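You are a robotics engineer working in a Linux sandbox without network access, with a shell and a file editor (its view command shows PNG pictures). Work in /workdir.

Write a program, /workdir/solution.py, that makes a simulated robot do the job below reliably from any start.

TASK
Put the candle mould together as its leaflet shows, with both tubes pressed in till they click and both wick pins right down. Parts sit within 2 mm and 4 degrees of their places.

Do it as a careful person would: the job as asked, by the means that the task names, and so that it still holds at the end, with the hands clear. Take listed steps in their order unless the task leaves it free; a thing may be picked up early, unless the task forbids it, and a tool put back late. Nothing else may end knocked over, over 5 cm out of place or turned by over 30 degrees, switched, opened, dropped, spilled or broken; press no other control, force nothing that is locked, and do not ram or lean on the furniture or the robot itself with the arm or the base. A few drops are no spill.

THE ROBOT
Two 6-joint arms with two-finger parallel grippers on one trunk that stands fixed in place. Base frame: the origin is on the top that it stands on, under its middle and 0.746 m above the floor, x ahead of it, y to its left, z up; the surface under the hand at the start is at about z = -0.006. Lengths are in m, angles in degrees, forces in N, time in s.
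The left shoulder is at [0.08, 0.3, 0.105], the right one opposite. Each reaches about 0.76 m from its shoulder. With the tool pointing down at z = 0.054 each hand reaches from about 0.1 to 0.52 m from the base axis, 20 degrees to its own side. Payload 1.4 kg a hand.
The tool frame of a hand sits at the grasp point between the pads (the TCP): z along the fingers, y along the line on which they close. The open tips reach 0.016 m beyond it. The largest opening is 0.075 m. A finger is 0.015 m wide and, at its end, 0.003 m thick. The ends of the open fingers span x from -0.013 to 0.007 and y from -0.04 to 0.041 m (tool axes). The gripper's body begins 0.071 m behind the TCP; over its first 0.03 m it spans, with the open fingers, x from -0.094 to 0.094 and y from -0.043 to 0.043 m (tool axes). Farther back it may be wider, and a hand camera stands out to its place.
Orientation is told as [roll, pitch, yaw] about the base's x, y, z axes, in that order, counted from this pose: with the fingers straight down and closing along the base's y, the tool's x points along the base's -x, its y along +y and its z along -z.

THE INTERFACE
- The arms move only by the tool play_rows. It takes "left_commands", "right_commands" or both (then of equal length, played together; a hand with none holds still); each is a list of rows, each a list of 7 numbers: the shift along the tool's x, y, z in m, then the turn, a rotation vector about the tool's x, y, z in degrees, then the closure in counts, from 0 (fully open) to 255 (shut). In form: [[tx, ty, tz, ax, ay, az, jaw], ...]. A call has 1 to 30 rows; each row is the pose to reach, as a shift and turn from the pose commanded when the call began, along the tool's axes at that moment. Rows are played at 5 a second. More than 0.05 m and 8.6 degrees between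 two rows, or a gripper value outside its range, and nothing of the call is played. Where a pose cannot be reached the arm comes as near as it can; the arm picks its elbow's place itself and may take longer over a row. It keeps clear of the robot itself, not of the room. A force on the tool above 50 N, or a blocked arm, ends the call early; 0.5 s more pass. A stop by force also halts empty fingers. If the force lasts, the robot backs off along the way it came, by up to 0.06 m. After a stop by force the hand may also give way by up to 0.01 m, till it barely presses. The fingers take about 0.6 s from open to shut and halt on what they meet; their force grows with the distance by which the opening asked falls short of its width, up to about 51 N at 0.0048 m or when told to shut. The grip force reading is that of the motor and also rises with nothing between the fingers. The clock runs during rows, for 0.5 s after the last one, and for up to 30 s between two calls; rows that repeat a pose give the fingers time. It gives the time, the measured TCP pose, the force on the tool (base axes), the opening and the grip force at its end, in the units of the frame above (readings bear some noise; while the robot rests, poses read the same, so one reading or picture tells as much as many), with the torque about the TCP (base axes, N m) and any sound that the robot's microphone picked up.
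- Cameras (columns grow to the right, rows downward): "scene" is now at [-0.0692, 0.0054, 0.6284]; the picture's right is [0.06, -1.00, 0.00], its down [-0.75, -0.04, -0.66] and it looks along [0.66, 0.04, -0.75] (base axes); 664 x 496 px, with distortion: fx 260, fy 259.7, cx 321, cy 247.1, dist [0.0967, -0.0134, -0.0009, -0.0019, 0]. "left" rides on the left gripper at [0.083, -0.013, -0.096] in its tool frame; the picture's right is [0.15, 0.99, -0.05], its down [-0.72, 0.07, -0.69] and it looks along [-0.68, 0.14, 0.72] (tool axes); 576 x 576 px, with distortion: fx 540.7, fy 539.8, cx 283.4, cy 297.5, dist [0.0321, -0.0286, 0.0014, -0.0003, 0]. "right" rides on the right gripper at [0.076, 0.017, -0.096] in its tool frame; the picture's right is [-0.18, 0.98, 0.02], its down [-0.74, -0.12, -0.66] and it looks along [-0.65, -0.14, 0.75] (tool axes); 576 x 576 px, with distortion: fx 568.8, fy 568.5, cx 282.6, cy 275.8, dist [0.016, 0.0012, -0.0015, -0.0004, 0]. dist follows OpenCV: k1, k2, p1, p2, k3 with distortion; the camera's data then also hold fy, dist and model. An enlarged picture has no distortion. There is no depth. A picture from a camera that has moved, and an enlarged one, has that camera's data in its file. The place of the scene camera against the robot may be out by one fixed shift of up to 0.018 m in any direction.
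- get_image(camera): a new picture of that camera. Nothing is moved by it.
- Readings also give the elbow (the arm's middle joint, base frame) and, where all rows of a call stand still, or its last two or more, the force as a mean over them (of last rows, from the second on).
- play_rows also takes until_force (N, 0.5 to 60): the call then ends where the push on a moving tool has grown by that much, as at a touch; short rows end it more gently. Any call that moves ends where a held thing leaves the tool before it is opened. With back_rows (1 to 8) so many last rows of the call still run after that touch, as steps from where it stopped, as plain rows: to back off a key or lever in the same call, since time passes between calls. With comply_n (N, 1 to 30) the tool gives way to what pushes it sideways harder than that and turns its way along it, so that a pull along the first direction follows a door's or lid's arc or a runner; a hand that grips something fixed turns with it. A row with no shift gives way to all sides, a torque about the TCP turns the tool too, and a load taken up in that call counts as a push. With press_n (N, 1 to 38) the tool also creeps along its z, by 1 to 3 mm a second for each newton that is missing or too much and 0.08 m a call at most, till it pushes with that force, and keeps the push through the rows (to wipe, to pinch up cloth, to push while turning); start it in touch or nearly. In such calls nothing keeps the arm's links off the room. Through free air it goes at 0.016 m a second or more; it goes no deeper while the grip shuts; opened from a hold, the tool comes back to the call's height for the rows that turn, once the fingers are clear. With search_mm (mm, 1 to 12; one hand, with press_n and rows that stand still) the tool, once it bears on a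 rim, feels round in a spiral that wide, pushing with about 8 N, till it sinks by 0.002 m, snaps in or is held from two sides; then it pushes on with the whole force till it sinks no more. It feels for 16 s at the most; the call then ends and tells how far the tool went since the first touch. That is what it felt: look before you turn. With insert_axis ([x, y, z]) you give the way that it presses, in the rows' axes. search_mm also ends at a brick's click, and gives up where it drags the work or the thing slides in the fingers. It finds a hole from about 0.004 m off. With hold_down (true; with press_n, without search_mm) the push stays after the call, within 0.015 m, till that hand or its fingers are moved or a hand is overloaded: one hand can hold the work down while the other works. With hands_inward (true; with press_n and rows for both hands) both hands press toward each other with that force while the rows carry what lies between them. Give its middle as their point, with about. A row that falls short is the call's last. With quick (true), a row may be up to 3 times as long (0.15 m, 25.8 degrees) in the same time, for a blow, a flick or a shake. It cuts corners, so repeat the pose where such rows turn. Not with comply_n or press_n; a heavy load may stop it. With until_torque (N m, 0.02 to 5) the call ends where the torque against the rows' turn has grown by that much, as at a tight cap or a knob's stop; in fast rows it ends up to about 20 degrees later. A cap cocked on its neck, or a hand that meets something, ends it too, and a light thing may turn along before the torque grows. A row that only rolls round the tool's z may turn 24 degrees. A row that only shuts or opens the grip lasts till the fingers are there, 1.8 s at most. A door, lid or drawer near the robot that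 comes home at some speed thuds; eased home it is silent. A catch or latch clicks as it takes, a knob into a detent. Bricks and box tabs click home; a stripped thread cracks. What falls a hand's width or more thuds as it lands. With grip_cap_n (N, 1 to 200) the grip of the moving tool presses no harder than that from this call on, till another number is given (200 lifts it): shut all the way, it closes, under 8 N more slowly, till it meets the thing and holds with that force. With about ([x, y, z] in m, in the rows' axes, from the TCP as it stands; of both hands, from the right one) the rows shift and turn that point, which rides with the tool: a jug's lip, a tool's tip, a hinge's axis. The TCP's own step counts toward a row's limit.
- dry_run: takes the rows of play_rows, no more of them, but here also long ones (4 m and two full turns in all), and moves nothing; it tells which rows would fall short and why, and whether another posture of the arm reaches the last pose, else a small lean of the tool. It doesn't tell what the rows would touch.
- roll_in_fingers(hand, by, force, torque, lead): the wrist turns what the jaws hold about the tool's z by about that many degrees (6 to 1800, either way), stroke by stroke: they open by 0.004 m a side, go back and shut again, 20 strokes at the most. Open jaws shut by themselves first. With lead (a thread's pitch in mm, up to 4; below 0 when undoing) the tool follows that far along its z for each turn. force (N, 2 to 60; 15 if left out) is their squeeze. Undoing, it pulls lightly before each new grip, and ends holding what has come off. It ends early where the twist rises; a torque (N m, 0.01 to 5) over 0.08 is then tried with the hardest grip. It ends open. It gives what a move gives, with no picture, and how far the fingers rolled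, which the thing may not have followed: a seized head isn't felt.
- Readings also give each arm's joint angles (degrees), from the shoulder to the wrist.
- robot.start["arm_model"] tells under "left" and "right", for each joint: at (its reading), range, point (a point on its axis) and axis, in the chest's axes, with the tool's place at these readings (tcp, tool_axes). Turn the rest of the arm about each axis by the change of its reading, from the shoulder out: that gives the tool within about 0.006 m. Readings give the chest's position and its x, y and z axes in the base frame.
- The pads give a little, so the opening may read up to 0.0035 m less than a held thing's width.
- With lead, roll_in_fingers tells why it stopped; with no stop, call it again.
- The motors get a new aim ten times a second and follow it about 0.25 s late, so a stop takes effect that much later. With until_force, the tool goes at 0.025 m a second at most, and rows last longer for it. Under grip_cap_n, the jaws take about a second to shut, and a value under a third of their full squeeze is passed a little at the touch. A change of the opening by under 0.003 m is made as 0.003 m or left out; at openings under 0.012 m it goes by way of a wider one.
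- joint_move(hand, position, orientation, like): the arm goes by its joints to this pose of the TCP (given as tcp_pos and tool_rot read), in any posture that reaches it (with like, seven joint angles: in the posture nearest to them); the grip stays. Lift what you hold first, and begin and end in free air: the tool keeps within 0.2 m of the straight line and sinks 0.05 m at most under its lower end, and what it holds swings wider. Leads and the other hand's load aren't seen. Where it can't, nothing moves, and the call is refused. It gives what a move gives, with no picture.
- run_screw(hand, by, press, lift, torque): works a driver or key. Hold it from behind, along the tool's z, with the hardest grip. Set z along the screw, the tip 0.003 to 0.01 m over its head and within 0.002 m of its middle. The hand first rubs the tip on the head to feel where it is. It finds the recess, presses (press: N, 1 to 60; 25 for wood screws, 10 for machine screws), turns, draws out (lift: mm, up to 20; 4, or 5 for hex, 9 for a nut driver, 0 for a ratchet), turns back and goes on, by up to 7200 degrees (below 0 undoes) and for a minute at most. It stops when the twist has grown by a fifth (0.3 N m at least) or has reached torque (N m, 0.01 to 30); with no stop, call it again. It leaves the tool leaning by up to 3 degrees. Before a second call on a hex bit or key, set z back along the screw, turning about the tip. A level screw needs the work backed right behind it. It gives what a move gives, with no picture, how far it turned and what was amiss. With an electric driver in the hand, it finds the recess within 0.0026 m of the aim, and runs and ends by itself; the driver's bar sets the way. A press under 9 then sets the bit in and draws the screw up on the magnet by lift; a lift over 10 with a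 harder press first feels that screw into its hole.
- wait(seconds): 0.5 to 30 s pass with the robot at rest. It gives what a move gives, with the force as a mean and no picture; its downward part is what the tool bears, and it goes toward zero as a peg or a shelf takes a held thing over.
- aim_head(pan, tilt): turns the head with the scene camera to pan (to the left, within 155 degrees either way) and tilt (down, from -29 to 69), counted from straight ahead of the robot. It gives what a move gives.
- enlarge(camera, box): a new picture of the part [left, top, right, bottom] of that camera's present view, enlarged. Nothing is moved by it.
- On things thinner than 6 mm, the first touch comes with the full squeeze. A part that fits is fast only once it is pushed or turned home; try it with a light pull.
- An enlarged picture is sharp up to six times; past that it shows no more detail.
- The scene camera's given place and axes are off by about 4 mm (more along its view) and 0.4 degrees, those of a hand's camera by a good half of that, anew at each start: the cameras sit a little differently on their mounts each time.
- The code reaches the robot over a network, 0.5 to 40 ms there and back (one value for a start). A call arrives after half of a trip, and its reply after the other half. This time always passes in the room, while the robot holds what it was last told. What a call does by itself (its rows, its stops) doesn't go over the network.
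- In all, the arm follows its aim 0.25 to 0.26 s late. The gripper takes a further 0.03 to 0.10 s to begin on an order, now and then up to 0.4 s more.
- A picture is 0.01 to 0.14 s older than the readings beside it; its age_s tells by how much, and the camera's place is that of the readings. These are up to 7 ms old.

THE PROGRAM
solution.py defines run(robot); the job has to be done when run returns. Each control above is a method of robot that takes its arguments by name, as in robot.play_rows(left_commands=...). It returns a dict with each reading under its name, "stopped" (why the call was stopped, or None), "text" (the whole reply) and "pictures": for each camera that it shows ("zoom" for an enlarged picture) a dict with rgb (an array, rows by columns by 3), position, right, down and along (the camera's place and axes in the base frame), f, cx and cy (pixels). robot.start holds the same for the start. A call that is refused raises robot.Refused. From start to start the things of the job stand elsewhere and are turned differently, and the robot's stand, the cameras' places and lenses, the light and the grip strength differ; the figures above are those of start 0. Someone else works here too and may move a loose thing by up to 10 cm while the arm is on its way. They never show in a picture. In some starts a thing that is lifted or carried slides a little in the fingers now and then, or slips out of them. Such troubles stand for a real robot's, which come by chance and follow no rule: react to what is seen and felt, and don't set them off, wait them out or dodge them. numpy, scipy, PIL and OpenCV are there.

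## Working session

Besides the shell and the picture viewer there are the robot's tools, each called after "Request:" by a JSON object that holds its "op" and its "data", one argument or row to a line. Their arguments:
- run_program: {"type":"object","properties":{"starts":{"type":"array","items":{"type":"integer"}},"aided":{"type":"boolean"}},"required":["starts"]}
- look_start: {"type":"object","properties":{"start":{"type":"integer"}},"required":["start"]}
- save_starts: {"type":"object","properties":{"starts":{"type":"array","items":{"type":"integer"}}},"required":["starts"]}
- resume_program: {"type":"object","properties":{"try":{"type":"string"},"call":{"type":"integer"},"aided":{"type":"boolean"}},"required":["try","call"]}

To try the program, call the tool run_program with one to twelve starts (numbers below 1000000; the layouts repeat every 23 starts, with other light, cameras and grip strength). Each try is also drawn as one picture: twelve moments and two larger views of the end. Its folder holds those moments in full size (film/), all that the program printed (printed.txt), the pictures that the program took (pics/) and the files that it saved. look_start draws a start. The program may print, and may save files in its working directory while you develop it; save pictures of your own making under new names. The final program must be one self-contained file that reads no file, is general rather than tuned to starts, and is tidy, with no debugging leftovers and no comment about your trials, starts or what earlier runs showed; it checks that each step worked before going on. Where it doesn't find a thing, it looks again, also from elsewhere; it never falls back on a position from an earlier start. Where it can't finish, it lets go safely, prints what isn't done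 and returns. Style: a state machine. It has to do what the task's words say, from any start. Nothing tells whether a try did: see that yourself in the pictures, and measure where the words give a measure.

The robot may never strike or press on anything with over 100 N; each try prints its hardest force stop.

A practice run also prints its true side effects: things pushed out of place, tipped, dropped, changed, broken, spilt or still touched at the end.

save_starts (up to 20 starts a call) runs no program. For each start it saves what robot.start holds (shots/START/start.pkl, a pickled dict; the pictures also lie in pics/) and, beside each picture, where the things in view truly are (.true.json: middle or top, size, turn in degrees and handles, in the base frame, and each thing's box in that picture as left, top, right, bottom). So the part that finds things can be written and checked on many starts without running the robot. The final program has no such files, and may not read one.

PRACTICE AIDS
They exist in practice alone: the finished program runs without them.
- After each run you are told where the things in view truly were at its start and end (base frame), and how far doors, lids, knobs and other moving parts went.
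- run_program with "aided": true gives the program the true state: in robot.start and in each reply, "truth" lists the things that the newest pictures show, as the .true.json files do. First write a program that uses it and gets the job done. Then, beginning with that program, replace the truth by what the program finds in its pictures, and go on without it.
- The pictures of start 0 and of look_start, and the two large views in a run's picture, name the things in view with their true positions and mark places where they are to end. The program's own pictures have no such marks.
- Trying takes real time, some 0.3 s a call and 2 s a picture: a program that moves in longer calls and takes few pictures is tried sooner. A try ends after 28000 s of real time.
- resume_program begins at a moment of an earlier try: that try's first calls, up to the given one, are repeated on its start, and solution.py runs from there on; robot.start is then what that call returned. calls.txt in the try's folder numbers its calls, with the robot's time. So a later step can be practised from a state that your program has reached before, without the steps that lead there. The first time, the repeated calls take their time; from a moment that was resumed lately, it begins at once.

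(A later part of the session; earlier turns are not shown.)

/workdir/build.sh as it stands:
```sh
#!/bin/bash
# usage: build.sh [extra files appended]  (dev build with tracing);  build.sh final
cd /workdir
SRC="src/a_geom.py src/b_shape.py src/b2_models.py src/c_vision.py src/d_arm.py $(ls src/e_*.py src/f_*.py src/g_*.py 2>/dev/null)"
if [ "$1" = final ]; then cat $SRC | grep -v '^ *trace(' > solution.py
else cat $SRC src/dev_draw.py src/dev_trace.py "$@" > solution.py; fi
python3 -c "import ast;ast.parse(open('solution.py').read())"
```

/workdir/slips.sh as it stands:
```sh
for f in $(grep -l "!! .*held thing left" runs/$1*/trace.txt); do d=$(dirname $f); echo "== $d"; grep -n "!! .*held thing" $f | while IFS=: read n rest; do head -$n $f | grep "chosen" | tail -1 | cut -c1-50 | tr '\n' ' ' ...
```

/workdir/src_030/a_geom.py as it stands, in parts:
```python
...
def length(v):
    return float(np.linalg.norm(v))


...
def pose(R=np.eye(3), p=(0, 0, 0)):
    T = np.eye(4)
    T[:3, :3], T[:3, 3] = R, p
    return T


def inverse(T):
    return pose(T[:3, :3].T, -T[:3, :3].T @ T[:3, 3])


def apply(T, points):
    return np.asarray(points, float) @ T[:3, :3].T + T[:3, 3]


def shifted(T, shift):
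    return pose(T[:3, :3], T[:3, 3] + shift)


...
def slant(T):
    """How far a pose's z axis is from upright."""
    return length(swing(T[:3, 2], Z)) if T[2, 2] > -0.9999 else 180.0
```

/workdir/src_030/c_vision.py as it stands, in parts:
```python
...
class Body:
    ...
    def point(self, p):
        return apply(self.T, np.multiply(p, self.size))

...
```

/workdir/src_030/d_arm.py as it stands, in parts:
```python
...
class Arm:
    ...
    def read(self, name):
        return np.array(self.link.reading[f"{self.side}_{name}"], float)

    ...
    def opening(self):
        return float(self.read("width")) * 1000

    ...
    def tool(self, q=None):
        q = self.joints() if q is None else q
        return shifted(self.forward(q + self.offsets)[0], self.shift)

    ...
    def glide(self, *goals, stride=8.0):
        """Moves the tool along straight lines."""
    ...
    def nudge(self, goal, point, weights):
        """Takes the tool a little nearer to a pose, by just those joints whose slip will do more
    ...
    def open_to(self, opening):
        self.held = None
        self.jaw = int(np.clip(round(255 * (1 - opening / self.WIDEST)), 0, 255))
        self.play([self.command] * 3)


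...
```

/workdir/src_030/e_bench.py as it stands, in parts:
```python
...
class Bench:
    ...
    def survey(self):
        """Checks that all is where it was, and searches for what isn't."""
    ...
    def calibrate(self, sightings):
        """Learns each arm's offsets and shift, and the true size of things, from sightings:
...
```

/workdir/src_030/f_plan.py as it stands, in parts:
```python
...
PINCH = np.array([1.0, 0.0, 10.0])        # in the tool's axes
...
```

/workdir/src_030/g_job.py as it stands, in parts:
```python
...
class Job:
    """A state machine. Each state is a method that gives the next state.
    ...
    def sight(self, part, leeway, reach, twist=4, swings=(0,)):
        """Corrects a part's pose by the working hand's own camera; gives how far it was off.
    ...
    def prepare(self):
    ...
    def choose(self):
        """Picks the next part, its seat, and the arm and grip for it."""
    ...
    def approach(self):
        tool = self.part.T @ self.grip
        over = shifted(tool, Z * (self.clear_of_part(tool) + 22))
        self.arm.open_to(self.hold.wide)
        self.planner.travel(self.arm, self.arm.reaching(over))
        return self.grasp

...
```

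```bash
cd /workdir && cat src/c_vision.py
```

```text
# --------------------------------------------------------------------------
# Vision: fitting the models' edges to pictures
# --------------------------------------------------------------------------

class Body:
    """Something with a pose: a part, a hand, or the head (which has no shape)."""

    def __init__(self, kind, T, shape=None, size=1.0):
        self.kind, self.T, self.shape, self.size = kind, T, shape, size
        self.riders = []

    def at(self, T):
        """A copy in another pose."""
        twin = copy.copy(self)
        twin.riders = [copy.copy(rider) for rider in self.riders]
        twin.move(T)
        return twin

    def whole(self):
        return [self] + self.riders

    def move(self, T):
        """Takes this pose, and the parts that are built onto it go along."""
        for rider in self.riders:
            rider.T = T @ np.linalg.inv(self.T) @ rider.T
        self.T = T

    def point(self, p):
        return apply(self.T, np.multiply(p, self.size))

    def middle(self):
        return self.point((self.shape.low + self.shape.high) / 2)

    def corners(self):
        return self.point(list(itertools.product(*zip(self.shape.low, self.shape.high))))

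    def distance(self, points):
        return self.shape.distance(apply(inverse(self.T), points) / self.size) * self.size

    def balls(self):
        centres, radii = self.shape.balls
        return self.point(centres), radii * self.size

    def height(self):
        """How far its lowest point is over the table."""
        centres, radii = self.balls()
        return float((centres[:, 2] - radii).min())

    def gap(self, other):
        """About how far it is from another body."""
        a, b = self.corners(), other.corners()
        rough = length(np.maximum(np.maximum(a.min(0) - b.max(0), b.min(0) - a.max(0)), 0))
        if rough > 40:
            return rough
        return float(min((body.distance(centres) - radii).min() for body, (centres, radii)
                         in ((self, other.balls()), (other, self.balls()))))

    def hides(self, points, eye):
        """For each point, whether this body lies between it and the eye."""
        start = apply(inverse(self.T), points) / self.size
        ray = apply(inverse(self.T), eye) / self.size - start
        way = unit(ray) + 1e-9
        ends = np.array([self.shape.low - start, self.shape.high - start]) / way
        near = np.maximum(ends.min(0).max(1), 0)
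        far = np.minimum(ends.max(0).min(1), np.linalg.norm(ray, axis=1) - 25)
        hidden = far > near
        if hidden.any():
            steps = near[hidden, None] + (far - near)[hidden, None] * np.linspace(0, 1, 40) ** 1.5
            samples = start[hidden, None] + steps[..., None] * way[hidden, None]
            hidden[hidden] = self.shape.distance(samples).min(1) < -0.15
        return hidden


def camera_pose(picture):
    axes = np.column_stack([picture["right"], picture["down"], picture["along"]])
    return pose(Rotation.from_matrix(axes).as_matrix(), np.multiply(picture["position"], 1000))


class View:
    """A picture without distortion, from a camera that is mounted on a carrier."""

    def __init__(self, picture, carrier, mount):
        self.carrier, self.mount = carrier, mount
        self.focal = np.array([picture["f"], picture.get("fy", picture["f"])])
        self.centre = np.array([picture["cx"], picture["cy"]])
        self.rgb = np.ascontiguousarray(picture["rgb"])
        if "dist" in picture:
            K = np.vstack([np.column_stack([np.diag(self.focal), self.centre]), Z])
            maps = cv2.initUndistortRectifyMap(K, np.array(picture["dist"], float), None, K,
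                                               self.rgb.shape[1::-1], cv2.CV_32FC1)
            self.rgb = cv2.remap(self.rgb, *maps, cv2.INTER_CUBIC, borderMode=cv2.BORDER_REPLICATE)
        self.extent = np.array(self.rgb.shape[1::-1])
        self.tone = np.log(cv2.GaussianBlur(self.rgb.astype(np.float32), (0, 0), 0.8) + 60)
        self.slopes = [cv2.Scharr(self.tone, -1, 1 - i, i) / 32 for i in (0, 1)]

    def camera(self):
        return self.carrier.T @ self.mount

    def project(self, points):
        p = apply(inverse(self.camera()), points)
        return p[..., :2] / np.maximum(p[..., 2:], 1.0) * self.focal + self.centre

    def inside(self, pixels, border=4):
        return ((pixels > border) & (pixels < self.extent - 1 - border)).all(-1)

    def shows(self, colour, points):
        """For each point, whether the picture has this colour there."""
        rgb = sample(np.exp(self.tone) - 60, self.project(points)) / 255
        hsv = cv2.cvtColor(rgb.reshape(1, -1, 3).clip(0, 1), cv2.COLOR_RGB2HSV).reshape(rgb.shape)
        hsv[..., 0] = (hsv[..., 0] + 90) % 360 - 90
        low, high = np.transpose(colour)
        return ((hsv >= low) & (hsv <= high)).all(-1)

    def edge_field(self, shrink):
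        """Edge strength times the cosine and the sine of twice the edge's direction."""
        gx, gy = self.slopes
        tensor = np.dstack([(gx * gx - gy * gy).sum(2), 2 * (gx * gy).sum(2)])
        tensor = cv2.GaussianBlur(tensor, (0, 0), 0.8)
        energy = np.linalg.norm(tensor, axis=2, keepdims=True)
        field = cv2.GaussianBlur(tensor / (energy + 0.03 ** 2), (0, 0), 0.7 * shrink)
        return field[::shrink, ::shrink]


def correlate(field, pixels, normals, n):
    """How well an outline (as complex numbers) meets an edge field at each shift up to n."""
    cells = np.rint(np.column_stack([pixels.real, pixels.imag])).astype(int)
    low, span = cells.min(0), np.ptp(cells, axis=0) + 1
    doubled = normals ** 2 / len(cells)
    stamp = np.zeros((*span[::-1], 2), np.float32)
    np.add.at(stamp, tuple((cells - low).T[::-1]), np.column_stack([doubled.real, doubled.imag]))
    window = cv2.warpAffine(field, np.column_stack([np.eye(2), n - low]), (span + 2 * n).tolist())
    return cv2.matchTemplate(window, stamp, cv2.TM_CCORR)


def peaks(scores, count):
    """The highest local maxima of a map, as (score, row, column)."""
    scores = scores.astype(np.float32)
    rows, columns = np.nonzero(scores >= cv2.dilate(scores, np.ones((7, 7))))
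    order = np.argsort(-scores[rows, columns])[:count]
    return [(float(scores[r, c]), r, c) for r, c in zip(rows[order], columns[order])]


def level_grid(low, high, cell):
    """Points on one level, in rows of equal x."""
    axes = [np.arange(a, b, cell) for a, b in zip(low, high)]
    return np.stack(np.meshgrid(*axes, low[2], indexing="ij"), -1)[:, :, 0]


def sample(image, pixels):
    grid = pixels.reshape(len(pixels), -1, 2).astype(np.float32)
    values = cv2.remap(image, grid, None, cv2.INTER_LINEAR)
    return values.reshape(*pixels.shape[:-1], -1)


class Outline:
    """The edge samples of one body that one view should show, and the edges found near them.
    Samples within a halo (mm) of what stands in front of the body are left out."""

    def __init__(self, view, body, others=(), border=4, halo=0):
        self.view, self.body = view, body
        eye = view.camera()[:3, 3]
        edges = body.shape.edges
        sight = edges[:, :3] - apply(inverse(body.T), eye) / body.size
        across = np.cross(edges[:, 3:6], unit(sight))
        points = edges[:, :3] + unit(across) * edges[:, 6:]
        keep = np.linalg.norm(across, axis=1) > 0.2
        keep &= view.inside(view.project(body.point(points)), border)
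        others = [view.carrier if b.kind == view.carrier.kind else b for b in others]
        for other in [body] + [b for b in others if b is not body]:
            for shift in {0} if other is body else {-halo, halo}:
                if keep.any():
                    probes = points[keep] + shift * unit(across[keep])
                    keep[keep] = ~other.hides(body.point(probes), eye)
        self.points, self.tangents = points[keep], edges[keep, 3:6]
        self.pixels = self.now()
        ahead = view.project(body.point(self.points + 0.1 * self.tangents))
        self.along = unit(ahead - self.pixels)
        self.normals = self.along[:, ::-1] * (1, -1)
        self.offsets = self.strengths = np.zeros((len(self.points), 1))

    def now(self):
        return self.view.project(self.body.point(self.points))

    def search(self, reach):
        """Notes the clearest edges within reach pixels of each sample, along its normal."""
        if not len(self.points):
            return self
        steps = np.arange(-reach - 1, reach + 2.0)
        grid = (self.pixels[:, None, None] + steps[:, None, None] * self.normals[:, None, None]
                + np.linspace(-2.4, 2.4, 5)[:, None] * self.along[:, None, None])
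        gx, gy = (sample(slope, grid).mean(2) for slope in self.view.slopes)
        across, along = (np.linalg.norm(gx * d[:, :1, None] + gy * d[:, 1:, None], axis=2)
                         for d in (self.normals, self.along))
        before, here, after = across[:, :-2], across[:, 1:-1], across[:, 2:]
        clear = np.maximum(here - 1.5 * along[:, 1:-1], 0) * ((here > before) & (here >= after))
        offsets = steps[1:-1] + (after - before) / np.maximum(2 * (2 * here - before - after), 1e-6)
        best = np.argsort(-clear, axis=1)[:, :6]
        clear = np.take_along_axis(clear, best, 1)
        self.offsets = np.where(clear > 0, np.take_along_axis(offsets, best, 1), 0)
        self.strengths = clear ** 2 / (clear ** 2 + 0.012 ** 2)
        return self

    def drawn_by(self, offsets):
        """A copy whose samples each have one edge, this far along their normals."""
        drawn = copy.copy(self)
        drawn.offsets, drawn.strengths = offsets[:, None], np.ones((len(offsets), 1))
        return drawn

    def misses(self, spread):
        """How far each sample is from its likeliest edge, and the weight of that match."""
        moved = ((self.now() - self.pixels) * self.normals).sum(1)
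        miss = self.offsets - moved[:, None]
        weight = self.strengths * np.exp(-0.5 * (miss / spread) ** 2)
        rows, best = np.arange(len(miss)), weight.argmax(1)
        return miss[rows, best], weight[rows, best]

    def pull(self):
        """The samples in the room, and how each one's pixel follows it along its normal."""
        points, camera = self.body.point(self.points), self.view.camera()
        p = apply(inverse(camera), points)
        n = self.normals * self.view.focal / p[:, 2:]
        return points, np.column_stack([n, -(n * p[:, :2]).sum(1) / p[:, 2]]) @ camera[:3, :3].T

    def support(self):
        """The share of the samples that lie on an edge."""
        return float(self.misses(1.2)[1].sum() / (len(self.points) + 10))

    def least_support(self):
        """The same for the worst third of them, from the body's lower end to its upper."""
        weights = self.misses(1.2)[1][np.argsort(self.points[:, 2])]
        return min(third.sum() / (len(third) + 1) for third in np.array_split(weights, 3))


class Fit:
    """Moves bodies and camera carriers, each within its leeway, till the outlines meet the
    pictures' edges. A leeway is the likely error in shift and in turn, in the room's axes."""

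    def __init__(self, pairs, leeways, others=()):
        self.pairs, self.others = pairs, others
        self.free, self.support, self.count = list(leeways), {}, {}
        self.priors = [body.T for body in self.free]
        spreads = [np.broadcast_to(s, 3) for pair in leeways.values() for s in pair]
        self.stiffness = 1 / np.concatenate(spreads) ** 2

    def drift(self):
        return np.concatenate([[*(body.T[:3, 3] - T[:3, 3]), *turn_of(body.T @ inverse(T))]
                               for body, T in zip(self.free, self.priors)])

    def step(self, outlines, spread):
        H, g = np.diag(self.stiffness), -self.stiffness * self.drift()
        for outline in outlines:
            miss, weight = outline.misses(spread)
            points, pull = outline.pull()
            J = np.zeros((len(points), len(g)))
            for i, body in enumerate(self.free):
                sign = (outline.body in [body] + body.riders) - (body is outline.view.carrier)
                if not sign:
                    continue
                lever = np.radians(np.cross(points - body.T[:3, 3], pull))
                J[:, 6 * i:6 * i + 6] = sign * np.hstack([pull, lever])
            weight = weight / (1.5 * min(spread, 6)) ** 2
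            H, g = H + J.T * weight @ J, g + J.T @ (weight * miss)
        for body, d in zip(self.free, np.linalg.solve(H, g).reshape(-1, 6)):
            body.move(shifted(turned(body.T, d[3:]), d[:3]))

    def outlines(self, border=4):
        return [Outline(view, body, self.others, border) for view, body in self.pairs]

    def refine(self, spreads=(4, 2.8, 2)):
        for stage in (spreads, (1.5, 1.1, 0.9)):
            outlines = [o.search(int(2.5 * stage[0] + 1)) for o in self.outlines()]
            for spread in np.repeat(stage, 3):
                self.step(outlines, spread)
        self.support = {(o.view, o.body): o.support() for o in outlines}
        self.count = {(o.view, o.body): len(o.points) for o in outlines}
        return np.average(list(self.support.values()), weights=np.add(list(self.count.values()), 1))

    def absent(self):
        """The bodies that should be in plain view, but whose edges aren't there."""
        return [body for view, body in self.pairs
                if self.count[view, body] > 50 and self.support[view, body] < 0.3]

    def guesses(self, view, reach, twist, zoom, count):
        """Slides (by up to reach mm), twists and zooms a view's outlines as one over its
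        picture, and gives them drawn to each of the best places."""
        bodies = [body for v, body in self.pairs if v is view]
        depth = np.mean([length(body.middle() - view.camera()[:3, 3]) for body in bodies])
        reach = reach * view.focal[0] / max(depth, 120)
        outlines = [Outline(view, body, self.others, -reach / 2) for body in bodies]
        pixels = np.vstack([o.pixels for o in outlines]) @ (1, 1j)
        if len(pixels) < 10:
            return []
        normals = np.vstack([o.normals for o in outlines]) @ (1, 1j)
        shrink = 3 if reach > 45 else 2
        n, field = int(reach / shrink) + 1, view.edge_field(shrink)
        middle, found = pixels.mean(), []
        stride = 2.2 * shrink / np.abs(pixels - middle).max()
        grids = [np.arange(-round(r / stride), round(r / stride) + 1) * stride
                 for r in (zoom, np.radians(twist))]
        squares = np.linspace(-1, 1, 2 * n + 1) ** 2
        for grow, angle in itertools.product(*grids):
            moved = middle + (pixels - middle) * np.exp(grow + 1j * angle)
            scores = correlate(field, moved / shrink, normals * np.exp(1j * angle), n)
            scores -= 0.02 * (squares[:, None] + squares)
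            found += [(score, moved + complex(column - n, row - n) * shrink)
                      for score, row, column in peaks(scores, count)]
        taken = []
        for _, moved in sorted(found, key=lambda f: -f[0]):
            if len(taken) < count and all(np.abs(moved - t).mean() > 3 * shrink for t in taken):
                taken.append(moved)
        cuts = np.cumsum([len(o.points) for o in outlines])
        wanted = [np.split(((moved - pixels) * normals.conj()).real, cuts) for moved in taken]
        return [[o.drawn_by(offsets) for o, offsets in zip(outlines, parts)] for parts in wanted]

    def acquire(self, reach, twist=0.0, zoom=0.0, count=2):
        """Like refine, from the best of several rough matches."""
        views = dict.fromkeys(view for view, _ in self.pairs)
        guesses = [self.guesses(view, reach, twist, zoom, count) for view in views]
        trials = [[]] + sum(guesses, [])
        trials += [a[0] + b[0] for a, b in itertools.combinations(filter(None, guesses), 2)]
        start, results = [body.T for body in self.free], []
        for outlines in trials:
            self.place(start)
            for _ in range(4):
                self.step(outlines, 1000)
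            score = self.refine() - 0.001 * (self.stiffness * self.drift() ** 2).sum()
            results.append((score, [body.T for body in self.free]))
        self.place(max(results, key=lambda result: result[0])[1])
        return self.refine((1.5,))

    def place(self, poses):
        for body, T in zip(self.free, poses):
            body.move(T)


class Search:
    """Slides bodies over a stretch of the table and scores their outlines against those edges
    in a picture that don't belong to known bodies."""

    CELL, STOREY, RIM = 2.0, 10.0, 66
    DIRECTIONS = np.array([heading(angle) for angle in range(0, 180, 15)] + [Z])

    def __init__(self, view, known, low, high):
        self.view, self.field = view, view.edge_field(1)
        for body in known:
            radius = int(2.5 * view.focal[0] / length(body.middle() - view.camera()[:3, 3])) + 1
            for pixel in Outline(view, body, known).pixels.round().astype(int).tolist():
                cv2.circle(self.field, pixel, radius, (0, 0), -1)
        self.anchor = np.append(np.add(low, high) / 2, 0)
        rim = self.RIM * self.CELL
        self.grid = level_grid((*np.subtract(low, rim), 0), np.add(high, rim), self.CELL)
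        self.storeys, self.tints = {}, {}

    def storey(self, level):
        """For each direction, how clearly an edge runs that way at each place on a level."""
        if level not in self.storeys:
            points = self.grid + Z * level * self.STOREY
            pixels = self.view.project(points)
            field = (sample(self.field, pixels) @ (1, -1j)).astype(np.complex64)
            steps = np.dstack([(self.view.project(points + axis) - pixels) @ (1, 1j)
                               for axis in (X, Y, Z)])
            doubled = (steps @ self.DIRECTIONS.T).astype(np.complex64) ** 2
            maps = np.maximum(-(field[..., None] * doubled).real / (np.abs(doubled) + 1e-9), 0)
            maps = cv2.blur(cv2.dilate(maps, np.ones((2, 2))), (2, 2), anchor=(0, 0))
            self.storeys[level] = np.ascontiguousarray(np.moveaxis(maps, 2, 0))
        return self.storeys[level]

    def tint(self, colour, height):
        if (colour, height) not in self.tints:
            self.tints[colour, height] = self.view.shows(colour, self.grid + Z * height)
        return self.tints[colour, height]

    def window(self, point):
        """The part of a map that a point of a body passes over."""
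        first = np.rint(point[:2] / self.CELL).clip(-self.RIM, self.RIM).astype(int) + self.RIM
        return tuple(slice(i, i + n - 2 * self.RIM) for i, n in zip(first, self.grid.shape))

    def scores(self, body):
        whole = body.at(shifted(body.T, self.anchor)).whole()
        outlines = [Outline(self.view, part, whole, -1e4) for part in whole]
        samples = np.vstack([np.hstack([o.body.point(o.points) - self.anchor,
                                        o.tangents @ o.body.T[:3, :3].T]) for o in outlines])
        points, tangents = np.hsplit(samples[::max(1, len(samples) // 120)], 2)
        eye = self.view.camera()[:3, 3] - self.anchor
        levels = np.rint(points[:, 2:] / self.STOREY)
        points += (eye - points) * (levels * self.STOREY - points[:, 2:]) / (eye - points)[:, 2:]
        ways = np.abs(tangents @ self.DIRECTIONS.T).argmax(1)
        total = sum(self.storey(level)[way][self.window(point)]
                    for level, way, point in zip(levels.ravel(), ways, points))
        spots = body.point(np.multiply(body.shape.spot, [(1, 1, 1), (-1, -1, 1)]))
        tint = np.any([self.tint(body.shape.colour, round(spot[2]))[self.window(spot)]
                       for spot in spots], axis=0)
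        return total / len(points) * (0.6 + 0.4 * tint)

    def best(self, bodies):
        """Places for any of these bodies, which are given at the origin; the likeliest first."""
        found = [(score, body, self.grid[i + self.RIM, j + self.RIM])
                 for body in bodies for score, i, j in peaks(self.scores(body), 40)]
        taken = []
        for _, body, place in sorted(found, key=lambda f: -f[0])[:600]:
            body = body.at(shifted(body.T, place))
            if all(length(body.middle() - middle) > 6 for middle in taken):
                taken.append(body.middle())
                yield body
```

```bash
cd /workdir && for r in 019 023 029 030; do bash slips.sh $r; done 2>&1 | cut -c1-170; python3 inhand.py 19 23 29 30
```

```text
== runs/023_start207
  53  175 chosen tube left 2.08 8.00 [-34.00 0 14.   64  192 == carry  stopped in row 5 (le 
t: 113.4 left_tcp_pos: [0.2959, 0.277, 0.0653] right_tcp_pos: [0.2434, -0.4536, 0.2714] 
t: 117.4 left_tcp_pos: [0.2951, 0.2743, 0.1454] right_tcp_pos: [0.2434, -0.4535, 0.2714] 
  72  202 confirm tube 0.81 [198.52 165.23   0.05] 0.02 [0.81 0.81] [0.81] [219]
  87  219 confirm tube 0.83 [308.02 288.09  15.91] 88.72 [0.83 0.83 1.05] [0.83]
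 138  329 chosen tube_ left 25.25 90.00 [-34.00 0   149  342 == set_down  stopped in row 13 (l 
t: 221.3 left_tcp_pos: [0.3351, 0.3058, 0.0233] right_tcp_pos: [0.235, -0.4436, 0.2659] 
t: 227.9 left_tcp_pos: [0.2447, 0.1916, 0.0955] right_tcp_pos: [0.235, -0.4436, 0.2659] 
 170  369 confirm tube 0.79 [285.69 202.42  17.94] 86.90 [0.79 0.79 0.85] [0.79]
== runs/029_start303
  54  200 chosen tube left 2.08 8.00 [34.00 0 14.0   65  221 == carry  stopped in row 6 (le 
t: 119.1 left_tcp_pos: [0.3504, 0.3061, 0.0762] right_tcp_pos: [0.2434, -0.454, 0.2702] 
t: 123.5 left_tcp_pos: [0.3534, 0.2896, 0.1592] right_tcp_pos: [0.2434, -0.4541, 0.2702] 
  67  225   !! play_rows None heard: thud
  73  232 confirm tube 0.85 [228.48 135.58   0.05] 0.02 [0.85 0.85] [0.85] [219]
== runs/029_start307
  53  201 chosen tube left 2.39 0.00 [34.00 0 14.0   64  218 == carry  stopped in row 16 (l 
t: 116.2 left_tcp_pos: [0.3328, 0.2667, 0.0775] right_tcp_pos: [0.2435, -0.4549, 0.2717] 
t: 122.7 left_tcp_pos: [0.3149, 0.17, 0.1954] right_tcp_pos: [0.2435, -0.4549, 0.2717] 
  72  230 confirm tube 0.86 [306.77 204.52   0.04] 0.01 [0.86 0.86] [0.86] [219]
  89  246 confirm tube 0.84 [320.13 175.08  18.81] 87.19 [0.84 0.84 1.  ] [0.84]
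== runs/030_start313
 160  452 chosen pan left 3.97 0.00 [0 0 88.00] [   171  473 == carry  stopped in row 22 (l 
t: 294.6 left_tcp_pos: [0.3356, 0.163, 0.0179] right_tcp_pos: [0.2466, -0.4558, 0.2717] 
t: 301.9 left_tcp_pos: [0.2922, 0.1125, 0.1489] right_tcp_pos: [0.2466, -0.4558, 0.2717] 
 276  892 confirm pan 0.66 [ 595.26 -238.08    0.  ] 0.00 [0.66 0.67] [0.66] [29
== runs/030_start319
 227  596 chosen bridge right 5.55 16.00 [0 0 96.5  239  615 == carry  stopped in row 8 (ri 
t: 379.2 left_tcp_pos: [0.2381, 0.4528, 0.2723] right_tcp_pos: [0.1657, -0.0277, 0.0214] 
t: 383.6 left_tcp_pos: [0.2381, 0.4528, 0.2723] right_tcp_pos: [0.1662, -0.0306, 0.148] 
 240  617   !! play_rows stopped in row 8 (right hand): the held thing left the 
 251  634 confirm bridge 0.90 [ 221.3  -120.09   -0.  ] 0.00 [0.9 0.9] [0.9] [34
== runs/030_start320
  53  227 chosen tube left 1.81 0.00 [34.00 0 14.0   61  242 == lift  stopped in row 7 (le 
t: 118.5 left_tcp_pos: [0.3655, 0.3722, 0.0702] right_tcp_pos: [0.2443, -0.453, 0.2696] 
t: 120.2 left_tcp_pos: [0.3656, 0.3723, 0.0928] right_tcp_pos: [0.2443, -0.453, 0.2696] 
  69  252 confirm tube 0.84 [199.01 278.23   0.02] 0.01 [0.84 0.84] [0.84] [219]
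  76  260 confirm tube 0.79 [359.54 365.96   0.  ] 0.00 [0.79 0.8 ] [0.79] [222]
 127  381 chosen tube left 1.98 0.00 [-34.00 0 14.  138  394 == carry  stopped in row 5 (le 
t: 225.0 left_tcp_pos: [0.3683, 0.3667, 0.0707] right_tcp_pos: [0.263, -0.4598, 0.2797] 
t: 229.4 left_tcp_pos: [0.3724, 0.3673, 0.1595] right_tcp_pos: [0.263, -0.4598, 0.2797] 
 140  399   !! play_rows None heard: thud
== runs/030_start323
  52  225 chosen tube left 1.74 0.00 [34.00 0 14.0   63  245 == carry  stopped in row 9 (le 
t: 120.7 left_tcp_pos: [0.3303, 0.2418, 0.0743] right_tcp_pos: [0.2438, -0.4537, 0.271] 
t: 125.5 left_tcp_pos: [0.2889, 0.1559, 0.1277] right_tcp_pos: [0.2438, -0.4537, 0.271] 
  72  258 confirm tube 0.82 [328.61 342.68  -0.  ] 0.02 [0.83 0.82] [0.83] [220]
  89  281 confirm tube 0.81 [325.95 228.69  17.92] 88.78 [0.81 0.81 1.01] [0.81]
019_start101 ['pan align x1.5 z10.3 turn-3']
019_start103 ['bridge lift x1.3 z4.5 turn-0']
019_start104 ['tube lift x2.6 z12.7 turn-0']
019_start105 ['bridge align x-0.1 z8.1 turn-1']
019_start112 ['pan align x0.1 z4.5 turn-2', 'bridge lift x7.3 z5.0 turn2', 'bridge align x-3.0 z4.7 turn-2']
023_start207 ['OUT', 'OUT', 'bridge lift x-0.6 z-3.6 turn-0', 'bridge align x0.7 z6.8 turn-0']
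023_start223 ['pan align x0.5 z4.6 turn-1']
023_start228 ['pin align x-1.6 z2.8 turn-2']
023_start229 ['bridge lift x-0.2 z-4.1 turn-0']
029_start303 ['OUT']
029_start304 ['bridge align x0.9 z3.7 turn-1']
029_start307 ['OUT']
029_start311 ['pan align x0.0 z5.0 turn-2', 'pin align x2.7 z-3.0 turn-4', 'pin align x-2.2 z2.9 turn2']
030_start313 ['pan lift x-0.0 z13.8 turn0', 'OUT']
030_start315 ['bridge align x-2.0 z2.5 turn-2']
030_start317 ['pan align x-0.0 z3.4 turn-2']
030_start319 ['OUT']
030_start320 ['OUT', 'OUT']
030_start323 ['OUT', 'pan align x-0.1 z4.7 turn-2', 'bridge align x-0.7 z4.1 turn-0']
```

```bash
cd /workdir && cat sim.py; cat low.py; cat src/dev_resume.py src/dev_drop.py src/dev_trace.py
```

```text
# offline kinematic harness: python3 sim.py FIRST LAST [seed]  (seed>0: one part moved <=10cm)
exec(open('dev.py').read().split('if __name__')[0])
NAMES={'candle mould foot':'foot','copper pouring pan':'pan','wooden wick bridge':'bridge','wick pin':'pin','tin mould tube':'tube','wick pin block':'block'}
LOG=[];VERB=int(os.environ.get('V',0))
def trace(*a,**k):
    LOG.append(a)
    if VERB and not str(a[0]).startswith(' '): print(*a)
def world(n):
    th={}
    for c in('scene','left','right'):
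        for t in json.load(open(f'shots/{n}/pics/000_{c}.true.json'))['things']: th[t['name'],tuple(t['centre'])]=t
    th=list(th.values());foot=[t for t in th if t['name']=='candle mould foot'][0]
    z0=foot['foot_top_z'][0]*1000;size=max(foot['size'])*1000/150
    parts=[];leaf=[];clutter=[]
    for t in th:
        c=np.array(t['centre'])*1000;s=np.array(t['size'])*1000;k=NAMES.get(t['name']);yaw=t['yaw']
        c[2]=t['foot_top_z'][0]*1000-z0
        if k:
            if s[1]>s[0]+5:yaw+=90
            parts.append(Body(k,pose(turn(Z*yaw),c),SHAPES[k],size))
        elif 'leaflet' in t['name']:
            if s[0]>s[1]:yaw+=90
            if np.cos(np.radians(yaw))<0:yaw+=180
            b=Body('leaflet',pose(turn(Z*yaw),c-heading(yaw)*90),leaflet_shape(max(s[:2])+10))
            (leaf if abs(c[1])<520 else clutter).append(b)
        else: clutter.append(Body(t['name'],pose(turn(Z*yaw),c),block_of((-s[0]/2,-s[1]/2,0),(s[0]/2,s[1]/2,s[2]))))
    return parts,leaf,clutter,z0
class Fake:
    class Refused(Exception):pass
    def __init__(s,n): s.start=pickle.load(open(f'shots/{n}/start.pkl','rb'));s.r={k:v for k,v in s.start.items() if k!='pictures'};s.rows=0;s.worst={}
    def bind(s,job,clutter):
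        s.job=job;s.clutter=clutter;s.cmd={a.side:a.read_pose() for a in job.arms};s.q={a.side:a.joints() for a in job.arms}
    def play_rows(s,**k):
        for arm in s.job.arms:
            rows=k.get(arm.side+'_commands');d=arm.side
            if not rows:continue
            assert len(rows)<=30
            base=s.cmd[d];text='';inhand=inverse(arm.tool())@arm.held.T if arm.held else None
            for i,row in enumerate(rows):
                T=base@pose(turn(row[3:6]),np.array(row[:3])*1000);a=apart(T,s.cmd[d])
                if a[0]>50 or a[1]>8.6: raise s.Refused('row too long %s'%(a,))
                q,ok=arm.solve(T,s.q[d]);s.cmd[d]=T;s.rows+=1
                if not ok or (q<arm.limits[:,0]-.5).any() or (q>arm.limits[:,1]+.5).any():text='out of reach';q=q.clip(*arm.limits.T)
                e=q-s.q[d];s.q[d]=s.q[d]+np.sign(e)*np.maximum(np.abs(e)-arm.TRAIL,0)
                if np.abs(e).max()>1 and i%2:
                    B=arm.bodies(s.q[d])+([arm.held.at(arm.tool(s.q[d])@inhand)] if arm.held else [])
                    for o in s.clutter+s.job.bench.leaflets+s.job.planner.other(arm).bodies():
                        g=min(b.gap(o) for b in B)
                        if g<s.worst.get(o.kind,(15,))[0]:s.worst[o.kind]=(round(g),STATE[0])
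            w=75*(1-rows[-1][6]/255)
            if s.job.hold and w<1:w=s.job.hold.width*s.job.part.size
            T=arm.forward(s.q[d])[0];s.r=dict(s.r)
            s.r.update({d+'_tcp_pos':T[:3,3]/1000,d+'_tool_rot':Rotation.from_matrix(T[:3,:3]@FINGERS_DOWN).as_euler('xyz',degrees=True),d+'_joint angles':np.insert(s.q[d],2,0),d+'_width':w/1000,'text':text,'stopped':None})
        return s.r
STATE=[''];Job.PATIENCE=3
def simulate(n,seed=0):
    LOG.clear();parts,leaf,clutter,z0=world(n);rng=np.random.default_rng([n,seed]);note=''
    robot=Fake(n);job=Job(robot);robot.bind(job,clutter);b=job.bench
    for a in job.arms:a.find_mount=lambda p:None
    if seed:
        p=rng.choice([p for p in parts if p.kind!='pin']);group=[p]+[q for q in parts if p.kind=='block' and q.kind=='pin' and q.gap(p)<0];T0=[g.T for g in group]
        for _ in range(200):
            d=heading(rng.uniform(0,360))*rng.uniform(40,100);a=rng.uniform(-20,20)
            for g,T in zip(group,T0):g.T=shifted(turned(T,Z*a,T0[0][:3,3]),d)
            if p.T[0,3]>140 and all(p.gap(o)>8 and length(p.middle()-o.middle())>30 for o in parts+leaf+clutter if o not in group):break
        else:
            for g,T in zip(group,T0):g.T=T
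        note='%s->(%d,%d)'%(p.kind,*p.T[:2,3])
    def resurvey():
        p=job.part
        if p and p not in b.parts:
            m=flat(p.middle());o=[r.T for f in (0,1)[p.kind=='pin':1+(p.kind in LYING)] for r in rests(p.kind,p.size,f)]
            if p.kind in ROUND:T=min(o,key=lambda T:length(T[:3,2]-p.T[:3,2]))
            else:T=min([L for T in o for L in likenesses(p.kind,T)],key=lambda T:apart(T,p.T)[1])
            p.T=shifted(T,m-flat(p.at(T).middle()));b.parts.append(p)
    def first_look():
        b.head=Body('head',pose(p=(-66,20,620-z0)));b.leaflets=leaf;b.parts=list(parts)
        b.boards=[Body('board',c.T,block_of(c.shape.low,flat(c.shape.high)+Z*65)) for c in clutter if c.kind=='peg board']
        for a in job.arms:a.shift=np.array([0,0,-z0]);a.offsets=rng.normal(size=6)*(.5,.5,.5,2,2,2)
    b.first_look=first_look;b.survey=resurvey;b.track=lambda *a,**k:True;b.confirm=lambda *a,**k:True;b.glance=lambda:None;b.doubt=lambda p:None;b.spots=[flat(p.middle()) for p in parts if p.kind!='foot']
    def sight(part,*a,**k):
        if part is job.arm.held and not hasattr(part,'slid'):
            part.slid=1;T=job.arm.tool();part.T=turned(part.T,T[:3,1]*rng.normal()*(2.5 if part.kind=='pin' else 1.5),apply(T,PINCH))
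        return 0.0
    job.sight=sight
    def calibrate():
        for arm in job.arms:
            for q in job.planner.tour(arm,4):job.planner.travel(arm,q,margin=45)
            job.planner.travel(arm,arm.parked(),margin=45)
        return job.choose
    def press():
        job.arm.glide(job.over_seat(0));job.clicked.append(job.part);return job.release
    rel=job.release
    def release():
        job.part.T=job.home(job.part,job.place);job.arm.held=None;return rel()
    job.calibrate=calibrate if os.environ.get('TOUR') else job.choose;job.press=press;job.release=release
    globals()['JOB']=job
    t=time.time();import io,contextlib
    with contextlib.redirect_stdout(sys.stdout if VERB else io.StringIO()): job.run()
    o=[]
    for l in LOG:
        if l[0]=='chosen':o.append('%s%s c%.1f t%d'%(l[1][:2]+l[1][-1]*(l[1][-1] in'!_'),l[2][0].upper(),l[3],l[4]))
        if l[0]=='SETBACK':
            x='[%s]'%str(l[1])[4:30];o.append('[]' if x in o else x)
        if l[0]=='post' and l[1] is None:o.append('NOPOST')
        if l[0]=='rest':o.append('[rest %d]'%l[3])
    ok=not job.undone()
    print(n,seed,note,'ok' if ok else 'FAIL','%ds'%(time.time()-t),robot.rows,robot.worst or '',*(o if not ok or any(x[0] in'[N' for x in o) or os.environ.get('ALL') else []),flush=True)
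_tr=trace
def trace(*a,**k):
    if a[0]=='==':STATE[0]=a[1]+(':'+JOB.part.kind if 'JOB' in globals() and JOB.part else '')
    _tr(*a,**k)
if __name__=='__main__':
    from multiprocessing import Pool
    a=[int(x) for x in sys.argv[1:]];seeds=range(a[2],a[-1]+1) if len(a)>2 else [0]
    jobs=[(n,s) for s in seeds for n in range(a[0],a[1]+1)]
    if len(jobs)==1:simulate(*jobs[0])
    else:
        with Pool(2) as p:p.starmap(simulate,jobs,1)
exec(open('sim.py').read().split("\nif __name__")[0])
for k in list(LEAFLET)[1:]: del LEAFLET[k]
H=[]
_f=Arm.fly
def fly(self,ps):
    if self.held:
        ih=inverse(self.tool())@self.held.T;qs=[self.joints()]+list(ps);h=[];g=99
        for a,b in zip(qs,qs[1:]):
            n=int(apart(self.tool(a),self.tool(b))[0]/10)+2
            for q in np.linspace(a,b,n)[1:]:
                B=self.held.at(self.tool(q)@ih);h.append(B.height());g=min(g,JOB.planner.clearance([B]+self.bodies(q),JOB.planner.obstacles(self.held)))
        H.append('n%d mean %d max %d gap %d'%(len(ps),np.mean(h),max(h),g))
    return _f(self,ps)
Arm.fly=fly
def one(n):
    import io
    H.clear();s=io.StringIO()
    with contextlib.redirect_stdout(s): simulate(n)
    print(s.getvalue().strip()[:60],H,flush=True)
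if __name__=='__main__':
    from multiprocessing import Pool
    with Pool(2) as p:p.map(one,range(23),1)


_run=run
def run(robot):
    s=dict(robot.start); s['pictures']={c:robot.get_image(camera=c)['pictures'][c] for c in('scene','left','right')}
    print('arm_model' in s)
    s.setdefault('arm_model',{'left': {'at': [0.52, 25.33, 0.0, 76.0, 79.47, 89.56, 0.39], 'range': [[-148.0, 173.0], [-88.0, 118.0], [0.0, 0.0], [2.0, 175.0], [-88.0, 88.0], [2.0, 178.0], [-118.0, 118.0]], 'point': [[0.06, 0.3, -0.0409], [0.08, 0.2998, 0.0], [0.08, 0.2998, 0.0], [0.1929, 0.2988, 0.2387], [0.4449, 0.2965, 0.2493], [0.4834, 0.2962, 0.1748], [0.4434, 0.2963, 0.1401]], 'axis': [[0.0, 0.0, -1.0], [0.009, 1.0, 0.0], [0.0, 0.0, 0.0], [0.009, 1.0, 0.0], [0.009, 1.0, 0.0], [0.9999, -0.009, -0.0141], [0.0141, 0.0075, 0.9999]], 'slides': [False, False, False, False, False, False, False], 'tcp': [0.3976, 0.2954, 0.0097], 'tool_axes': [[-0.9999, 0.0023, 0.0141], [0.0022, 1.0, -0.0075], [-0.0141, -0.0075, -0.9999]]}, 'right': {'at': [0.49, 26.17, 0.0, 73.78, 81.58, 89.66, 0.55], 'range': [[-148.0, 173.0], [-88.0, 118.0], [0.0, 0.0], [2.0, 175.0], [-88.0, 88.0], [2.0, 178.0], [-118.0, 118.0]], 'point': [[0.06, -0.3, -0.0409], [0.08, -0.2998, 0.0], [0.08, -0.2998, 0.0], [0.1964, -0.2988, 0.237], [0.4481, -0.2966, 0.2538], [0.4856, -0.2963, 0.1787], [0.4452, -0.2965, 0.1445]], 'axis': [[0.0, 0.0, 1.0], [-0.0086, 1.0, 0.0], [0.0, 0.0, 0.0], [-0.0086, 1.0, 0.0], [-0.0086, 1.0, 0.0], [-0.9996, -0.0086, 0.0267], [-0.0267, 0.0058, -0.9996]], 'slides': [False, False, False, False, False, False, False], 'tcp': [0.3977, -0.2957, 0.0147], 'tool_axes': [[-0.9996, 0.001, 0.0267], [0.0012, 1.0, 0.0057], [-0.0267, 0.0058, -0.9996]]}})
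    robot.start=s
    _run(robot)


_DROP={}
_play=Arm.play
_carry=Job.carry
def _carry2(self):
    if 'rng' not in _DROP:
        _DROP['rng']=rng=np.random.default_rng(int(abs(sum(self.link.start['left_tcp_pos'])*1e4)))
        _DROP['todo']=[k for k,p in DROPS if rng.random()<p] or [DROPS[0][0]]
    if self.part.kind in _DROP['todo']:
        _DROP['todo'].remove(self.part.kind); _DROP['now']=_DROP['rng'].uniform(*SHARE)
    return _carry(self)
_carry2.__name__='carry'
Job.carry=_carry2
def _play2(self,poses):
    if self.held and _DROP.get('now') and len(poses)>6:
        n=max(2,int(len(poses)*_DROP.pop('now')))
        _play(self,poses[:n])
        trace("SETBACK","DROP",self.held.kind,self.held.T[:3,3])
        jaw=int(255*(1-min(75,self.opening()+10)/75))
        side=(self.command[:3,:3].T@np.array([*_DROP['rng'].normal(size=2)*KICK,0])/1000).tolist()
        self.link.call("play_rows",**{self.side+"_commands":[[0]*6+[jaw],side+[0]*3+[jaw],side+[0]*3+[jaw],side+[0]*3+[jaw],[0]*6+[jaw]]+[[0]*6+[255]]*4})
        raise Setback("the held thing left the tool")
    return _play(self,poses)
Arm.play=_play2
DROPS=[('tube',.6),('pan',.3),('bridge',.4),('pin',1.1)];SHARE=(.15,.5);KICK=6


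import pickle, time
np.set_printoptions(precision=2, suppress=True, linewidth=200, legacy='1.25')
_N=[0,time.time(),None]
def _fmt(a):
    if isinstance(a,(float,np.floating)): return '%.2f'%a
    if isinstance(a,(list,tuple)): return '['+' '.join(_fmt(x) for x in a)+']'
    return str(a)
def trace(*args,views=(),bodies=(),others=()):
    tag=''
    if views:
        _N[0]+=1; tag=' <%03d>'%_N[0]
        pickle.dump((_N[0],[(v.n,_pack(v.carrier),v.mount) for v in views],[_pack(b) for b in bodies],[_pack(b) for b in others if b not in bodies]),open('states.pkl','ab'))
        0 and sheet([draw(v,bodies,others) for v in views],'t%03d.jpg'%_N[0],min(3,len(views)),640,560)
    open('trace.txt','a').write('%4d %4.0f '%(_N[2].n if _N[2] else 0,time.time()-_N[1])+' '.join(_fmt(a) for a in args)+tag+'\n')
_call=Link.call
def _traced(self,control,**k):
    _N[2]=self; self.n=getattr(self,'n',0)+1
    r=_call(self,control,**k)
    if r.get('truth'): self.truth=r['truth']
    if control in('get_image','enlarge'): self.pics=getattr(self,'pics',0)+1
    if r.get('stopped') or r.get('heard'): trace('  !!',control,r.get('stopped'),'heard:',r.get('heard'))
    open('texts.txt','a').write('#%d %s %s\n%s\n'%(self.n,control,{a:b for a,b in k.items() if 'commands' not in a},r['text']))
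    if control not in('get_image','enlarge'): pickle.dump((self.n,control,k,{a:b for a,b in r.items() if a not in('pictures','text','truth')}),open('log.pkl','ab'))
    return r
Link.call=_traced

def _pack(b): return (b.kind,b.T,b.size,getattr(b.shape,'key',None))
_view=Link.view
def _numbered(self,*a,**k):
    v=_view(self,*a,**k); v.n=self.pics; return v
Link.view=_numbered
_hand=hand_shape
def hand_shape(o,c):
    s=_hand(o,c); s.key=(o,tuple(c)); return s
```

```bash
cd /workdir && for f in runs/0{16,17,19,23,29,30}*/trace.txt; do awk -v f=$f '/chosen/{k=$4} /gripped/{g=$4; w=$5} /   push/{ if(k=="tube" && ($NF<g-1.0)) print f,g,w,$0}' $f; done | cut -c1-190 | head -40; echo; grep -h -A1 "gripped" runs/030*/trace.txt | grep gripped | awk '$5>38 && $5<46' | head -30
```

```text
runs/017_start5/trace.txt 39.40 40.48  140  318    push 22 [ 0.6 -1.6 21.5] [-0.13  0.7  -1.54] [ 0.34 -0.1  -0.02] 38.20
runs/017_start5/trace.txt 39.40 40.48  141  321    push 26 [ 0.  -1.2 21.8] [-0.34  1.33 -6.25] [0.88 0.3  0.2 ] 37.40
runs/017_start6/trace.txt 36.50 38.99   76  214    push 6 [ 1.2 -1.1  8.8] [-0.48 -0.53  0.76] [-0.08 -0.12  0.  ] 31.30
runs/017_start6/trace.txt 36.50 38.99   77  216    push 10 [ 0.3  0.5 10.4] [-0.48 -0.53  0.26] [-0.   -0.18 -0.1 ] 31.30
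runs/017_start6/trace.txt 36.50 38.99   78  218    push 14 [-1.2  1.7 13. ] [-0.28 -0.63 -0.44] [-0.   -0.18 -0.1 ] 31.30
runs/017_start6/trace.txt 36.50 38.99   79  220    push 18 [ 0.3 -0.5 18.3] [ 0.02 -0.62 -0.84] [-0.   -0.18  0.  ] 31.30
runs/017_start6/trace.txt 36.50 38.99   80  222    push 22 [-0.6 -0.1 19.9] [ 0.52 -0.51 -1.74] [ 0.22 -0.21  0.  ] 31.30
runs/017_start6/trace.txt 36.50 38.99   81  224    push 26 [-2.3 -0.1 21.6] [ 1.   -0.19 -5.24] [ 0.55 -0.09  0.  ] 31.30

  60  211    gripped 40.90 42.24 57.2
 108  319    gripped 40.90 42.24 57.2
  59  226    gripped 37.20 38.85 52.2
 105  333    gripped 37.50 38.85 52.0
  64  250    gripped 36.90 38.87 51.8
 115  350    gripped 37.40 38.87 52.1
  78  267    gripped 40.50 41.75 55.8
 127  360    gripped 40.50 41.75 55.9
  92  269    gripped 38.00 39.13 51.9
 158  372    gripped 37.80 39.13 52.0
 100  367    gripped 38.40 39.73 59.9
 153  458    gripped 38.80 39.73 60.0
  62  229    gripped 41.00 42.04 49.6
 109  315    gripped 41.00 42.04 49.6
  61  228    gripped 37.50 38.76 54.8
 117  343    gripped 37.00 38.76 54.8
  61  242    gripped 40.60 41.36 49.4
  84  299    gripped 40.20 41.36 50.0
 135  390    gripped 40.60 41.36 50.1
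  61  239    gripped 40.30 42.50 49.3
 125  351    gripped 41.20 42.50 49.5
  61  249    gripped 37.50 39.14 50.4
 111  341    gripped 37.50 39.14 50.5
  60  240    gripped 42.00 44.21 57.8
  97  301    gripped 42.40 44.21 58.1
 147  395    gripped 36.70 44.21 58.1
 187  462    gripped 41.60 44.21 57.4
 220  531    gripped 42.90 44.21 57.5
```

```bash
cd /workdir && ls runs | awk -F_ '{print $1}' | uniq -c | tr '\n' ' '; echo; ls runs/030_start323 | head -20; grep -n "push" runs/030_start323/trace.txt | head -20 | cut -c1-170
```

```text
      1 003       1 004       1 005       4 006       1 007       4 008       1 009       1 010       1 011       1 012       1 013       4 014       3 015       4 016      12 017       6 018      12 019       6 020       6 021       5 022      12 023       1 024       1 025       1 026       1 027       1 028      12 029      12 030 
calls.txt
film
film.png
log.pkl
pics
printed.txt
solution.py
states.pkl
texts.txt
trace.txt
170: 118  345    push 6 [-1.2  0.6  8.4] [ 0.05 -0.74  0.73] [-0.06 -0.07  0.  ] 42.40
171: 119  346    push 10 [ 0.2 -0.9  9.6] [0.74 0.06 0.73] [-0.06 -0.07  0.1 ] 42.40
172: 120  347    push 14 [-0.4 -0.2 15.2] [ 0.45 -0.34  0.33] [-0.06 -0.07  0.  ] 42.40
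173: 121  349    push 18 [ 0.5  0.6 17.6] [ 0.64 -0.14  0.03] [-0.06 -0.07  0.1 ] 42.40
175: 122  351    push 22 [-0.3  0.1 21.4] [ 0.84 -0.14 -1.26] [ 0.03 -0.11  0.1 ] 42.40
338: 247  586    push 6 [ 0.9 -1.7  9.6] [0.57 0.3  0.71] [-0.06 -0.26  0.1 ] 42.60
340: 248  588    push 10 [ 0.3  0.3 10. ] [ 0.77  0.2  -0.38] [-0.06 -0.26  0.1 ] 42.60
607: 440 1081    push 6 [0.1 0.2 6.6] [-0.84 -0.9  -0.81] [-0.11 -0.01 -0.09] 14.40
608: 441 1084    push 10 [-0.5  0.  11.7] [-0.56 -0.09 -1.31] [-0.15  0.13  0.07] 14.40
719: 521 1293    push 6 [ 1.  -0.3  5.5] [ 0.26 -0.18 -0.71] [-0.05 -0.04  0.  ] 14.60
720: 522 1295    push 10 [0.6 0.  9.5] [ 0.25  0.93 -1.1 ] [ 0.16 -0.03 -0.1 ] 14.60
```

```bash
cd /workdir && cat > x_depth.py <<'EOF'


def run(robot):
    job=Job(robot)
    job.prepare(); job.calibrate(); job.survey(); job.choose(); job.approach()
    arm=job.arm; seen=job.part
    lee=(4,(0.5,0.5,3))
    job.sight(seen,lee,10)
    g0=job.grip
    print('size',seen.size,'tilt',180-slant(g0))
    for dx in (0,8,16):
        for dz in (0,6,12,18,24,30,38):
            if dx==16 and dz<12: continue
            job.grip=shifted(g0,-Z*dz)@pose(p=X*dx)
            arm.glide(seen.T@job.grip,stride=6)
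            for _ in range(3):
                job.sight(seen,lee,5)
                off=(seen.T@job.grip-arm.tool())[:3,3]
                if length(off)<1.5: break
                arm.nudge(seen.T@job.grip,PINCH,np.array([1,1,1,.5,.5,.5]))
            arm.open_to(0); arm.open_to(0)
            job.sight(seen,(4,3),5)
            c=apply(inverse(arm.tool()),seen.point((0,0,72.5)))
            print(dx,dz,'collar in tool',c.round(1),'opening %.1f'%arm.opening(),'collar %.1f body %.1f'%(41.7*seen.size,36*seen.size),arm.read('gripper_force'),'slant %.1f'%slant(seen.T))
            arm.open_to(60)
    arm.glide(shifted(arm.tool(),Z*80))
EOF
./build.sh x_depth.py
```

```text
(no output)
```

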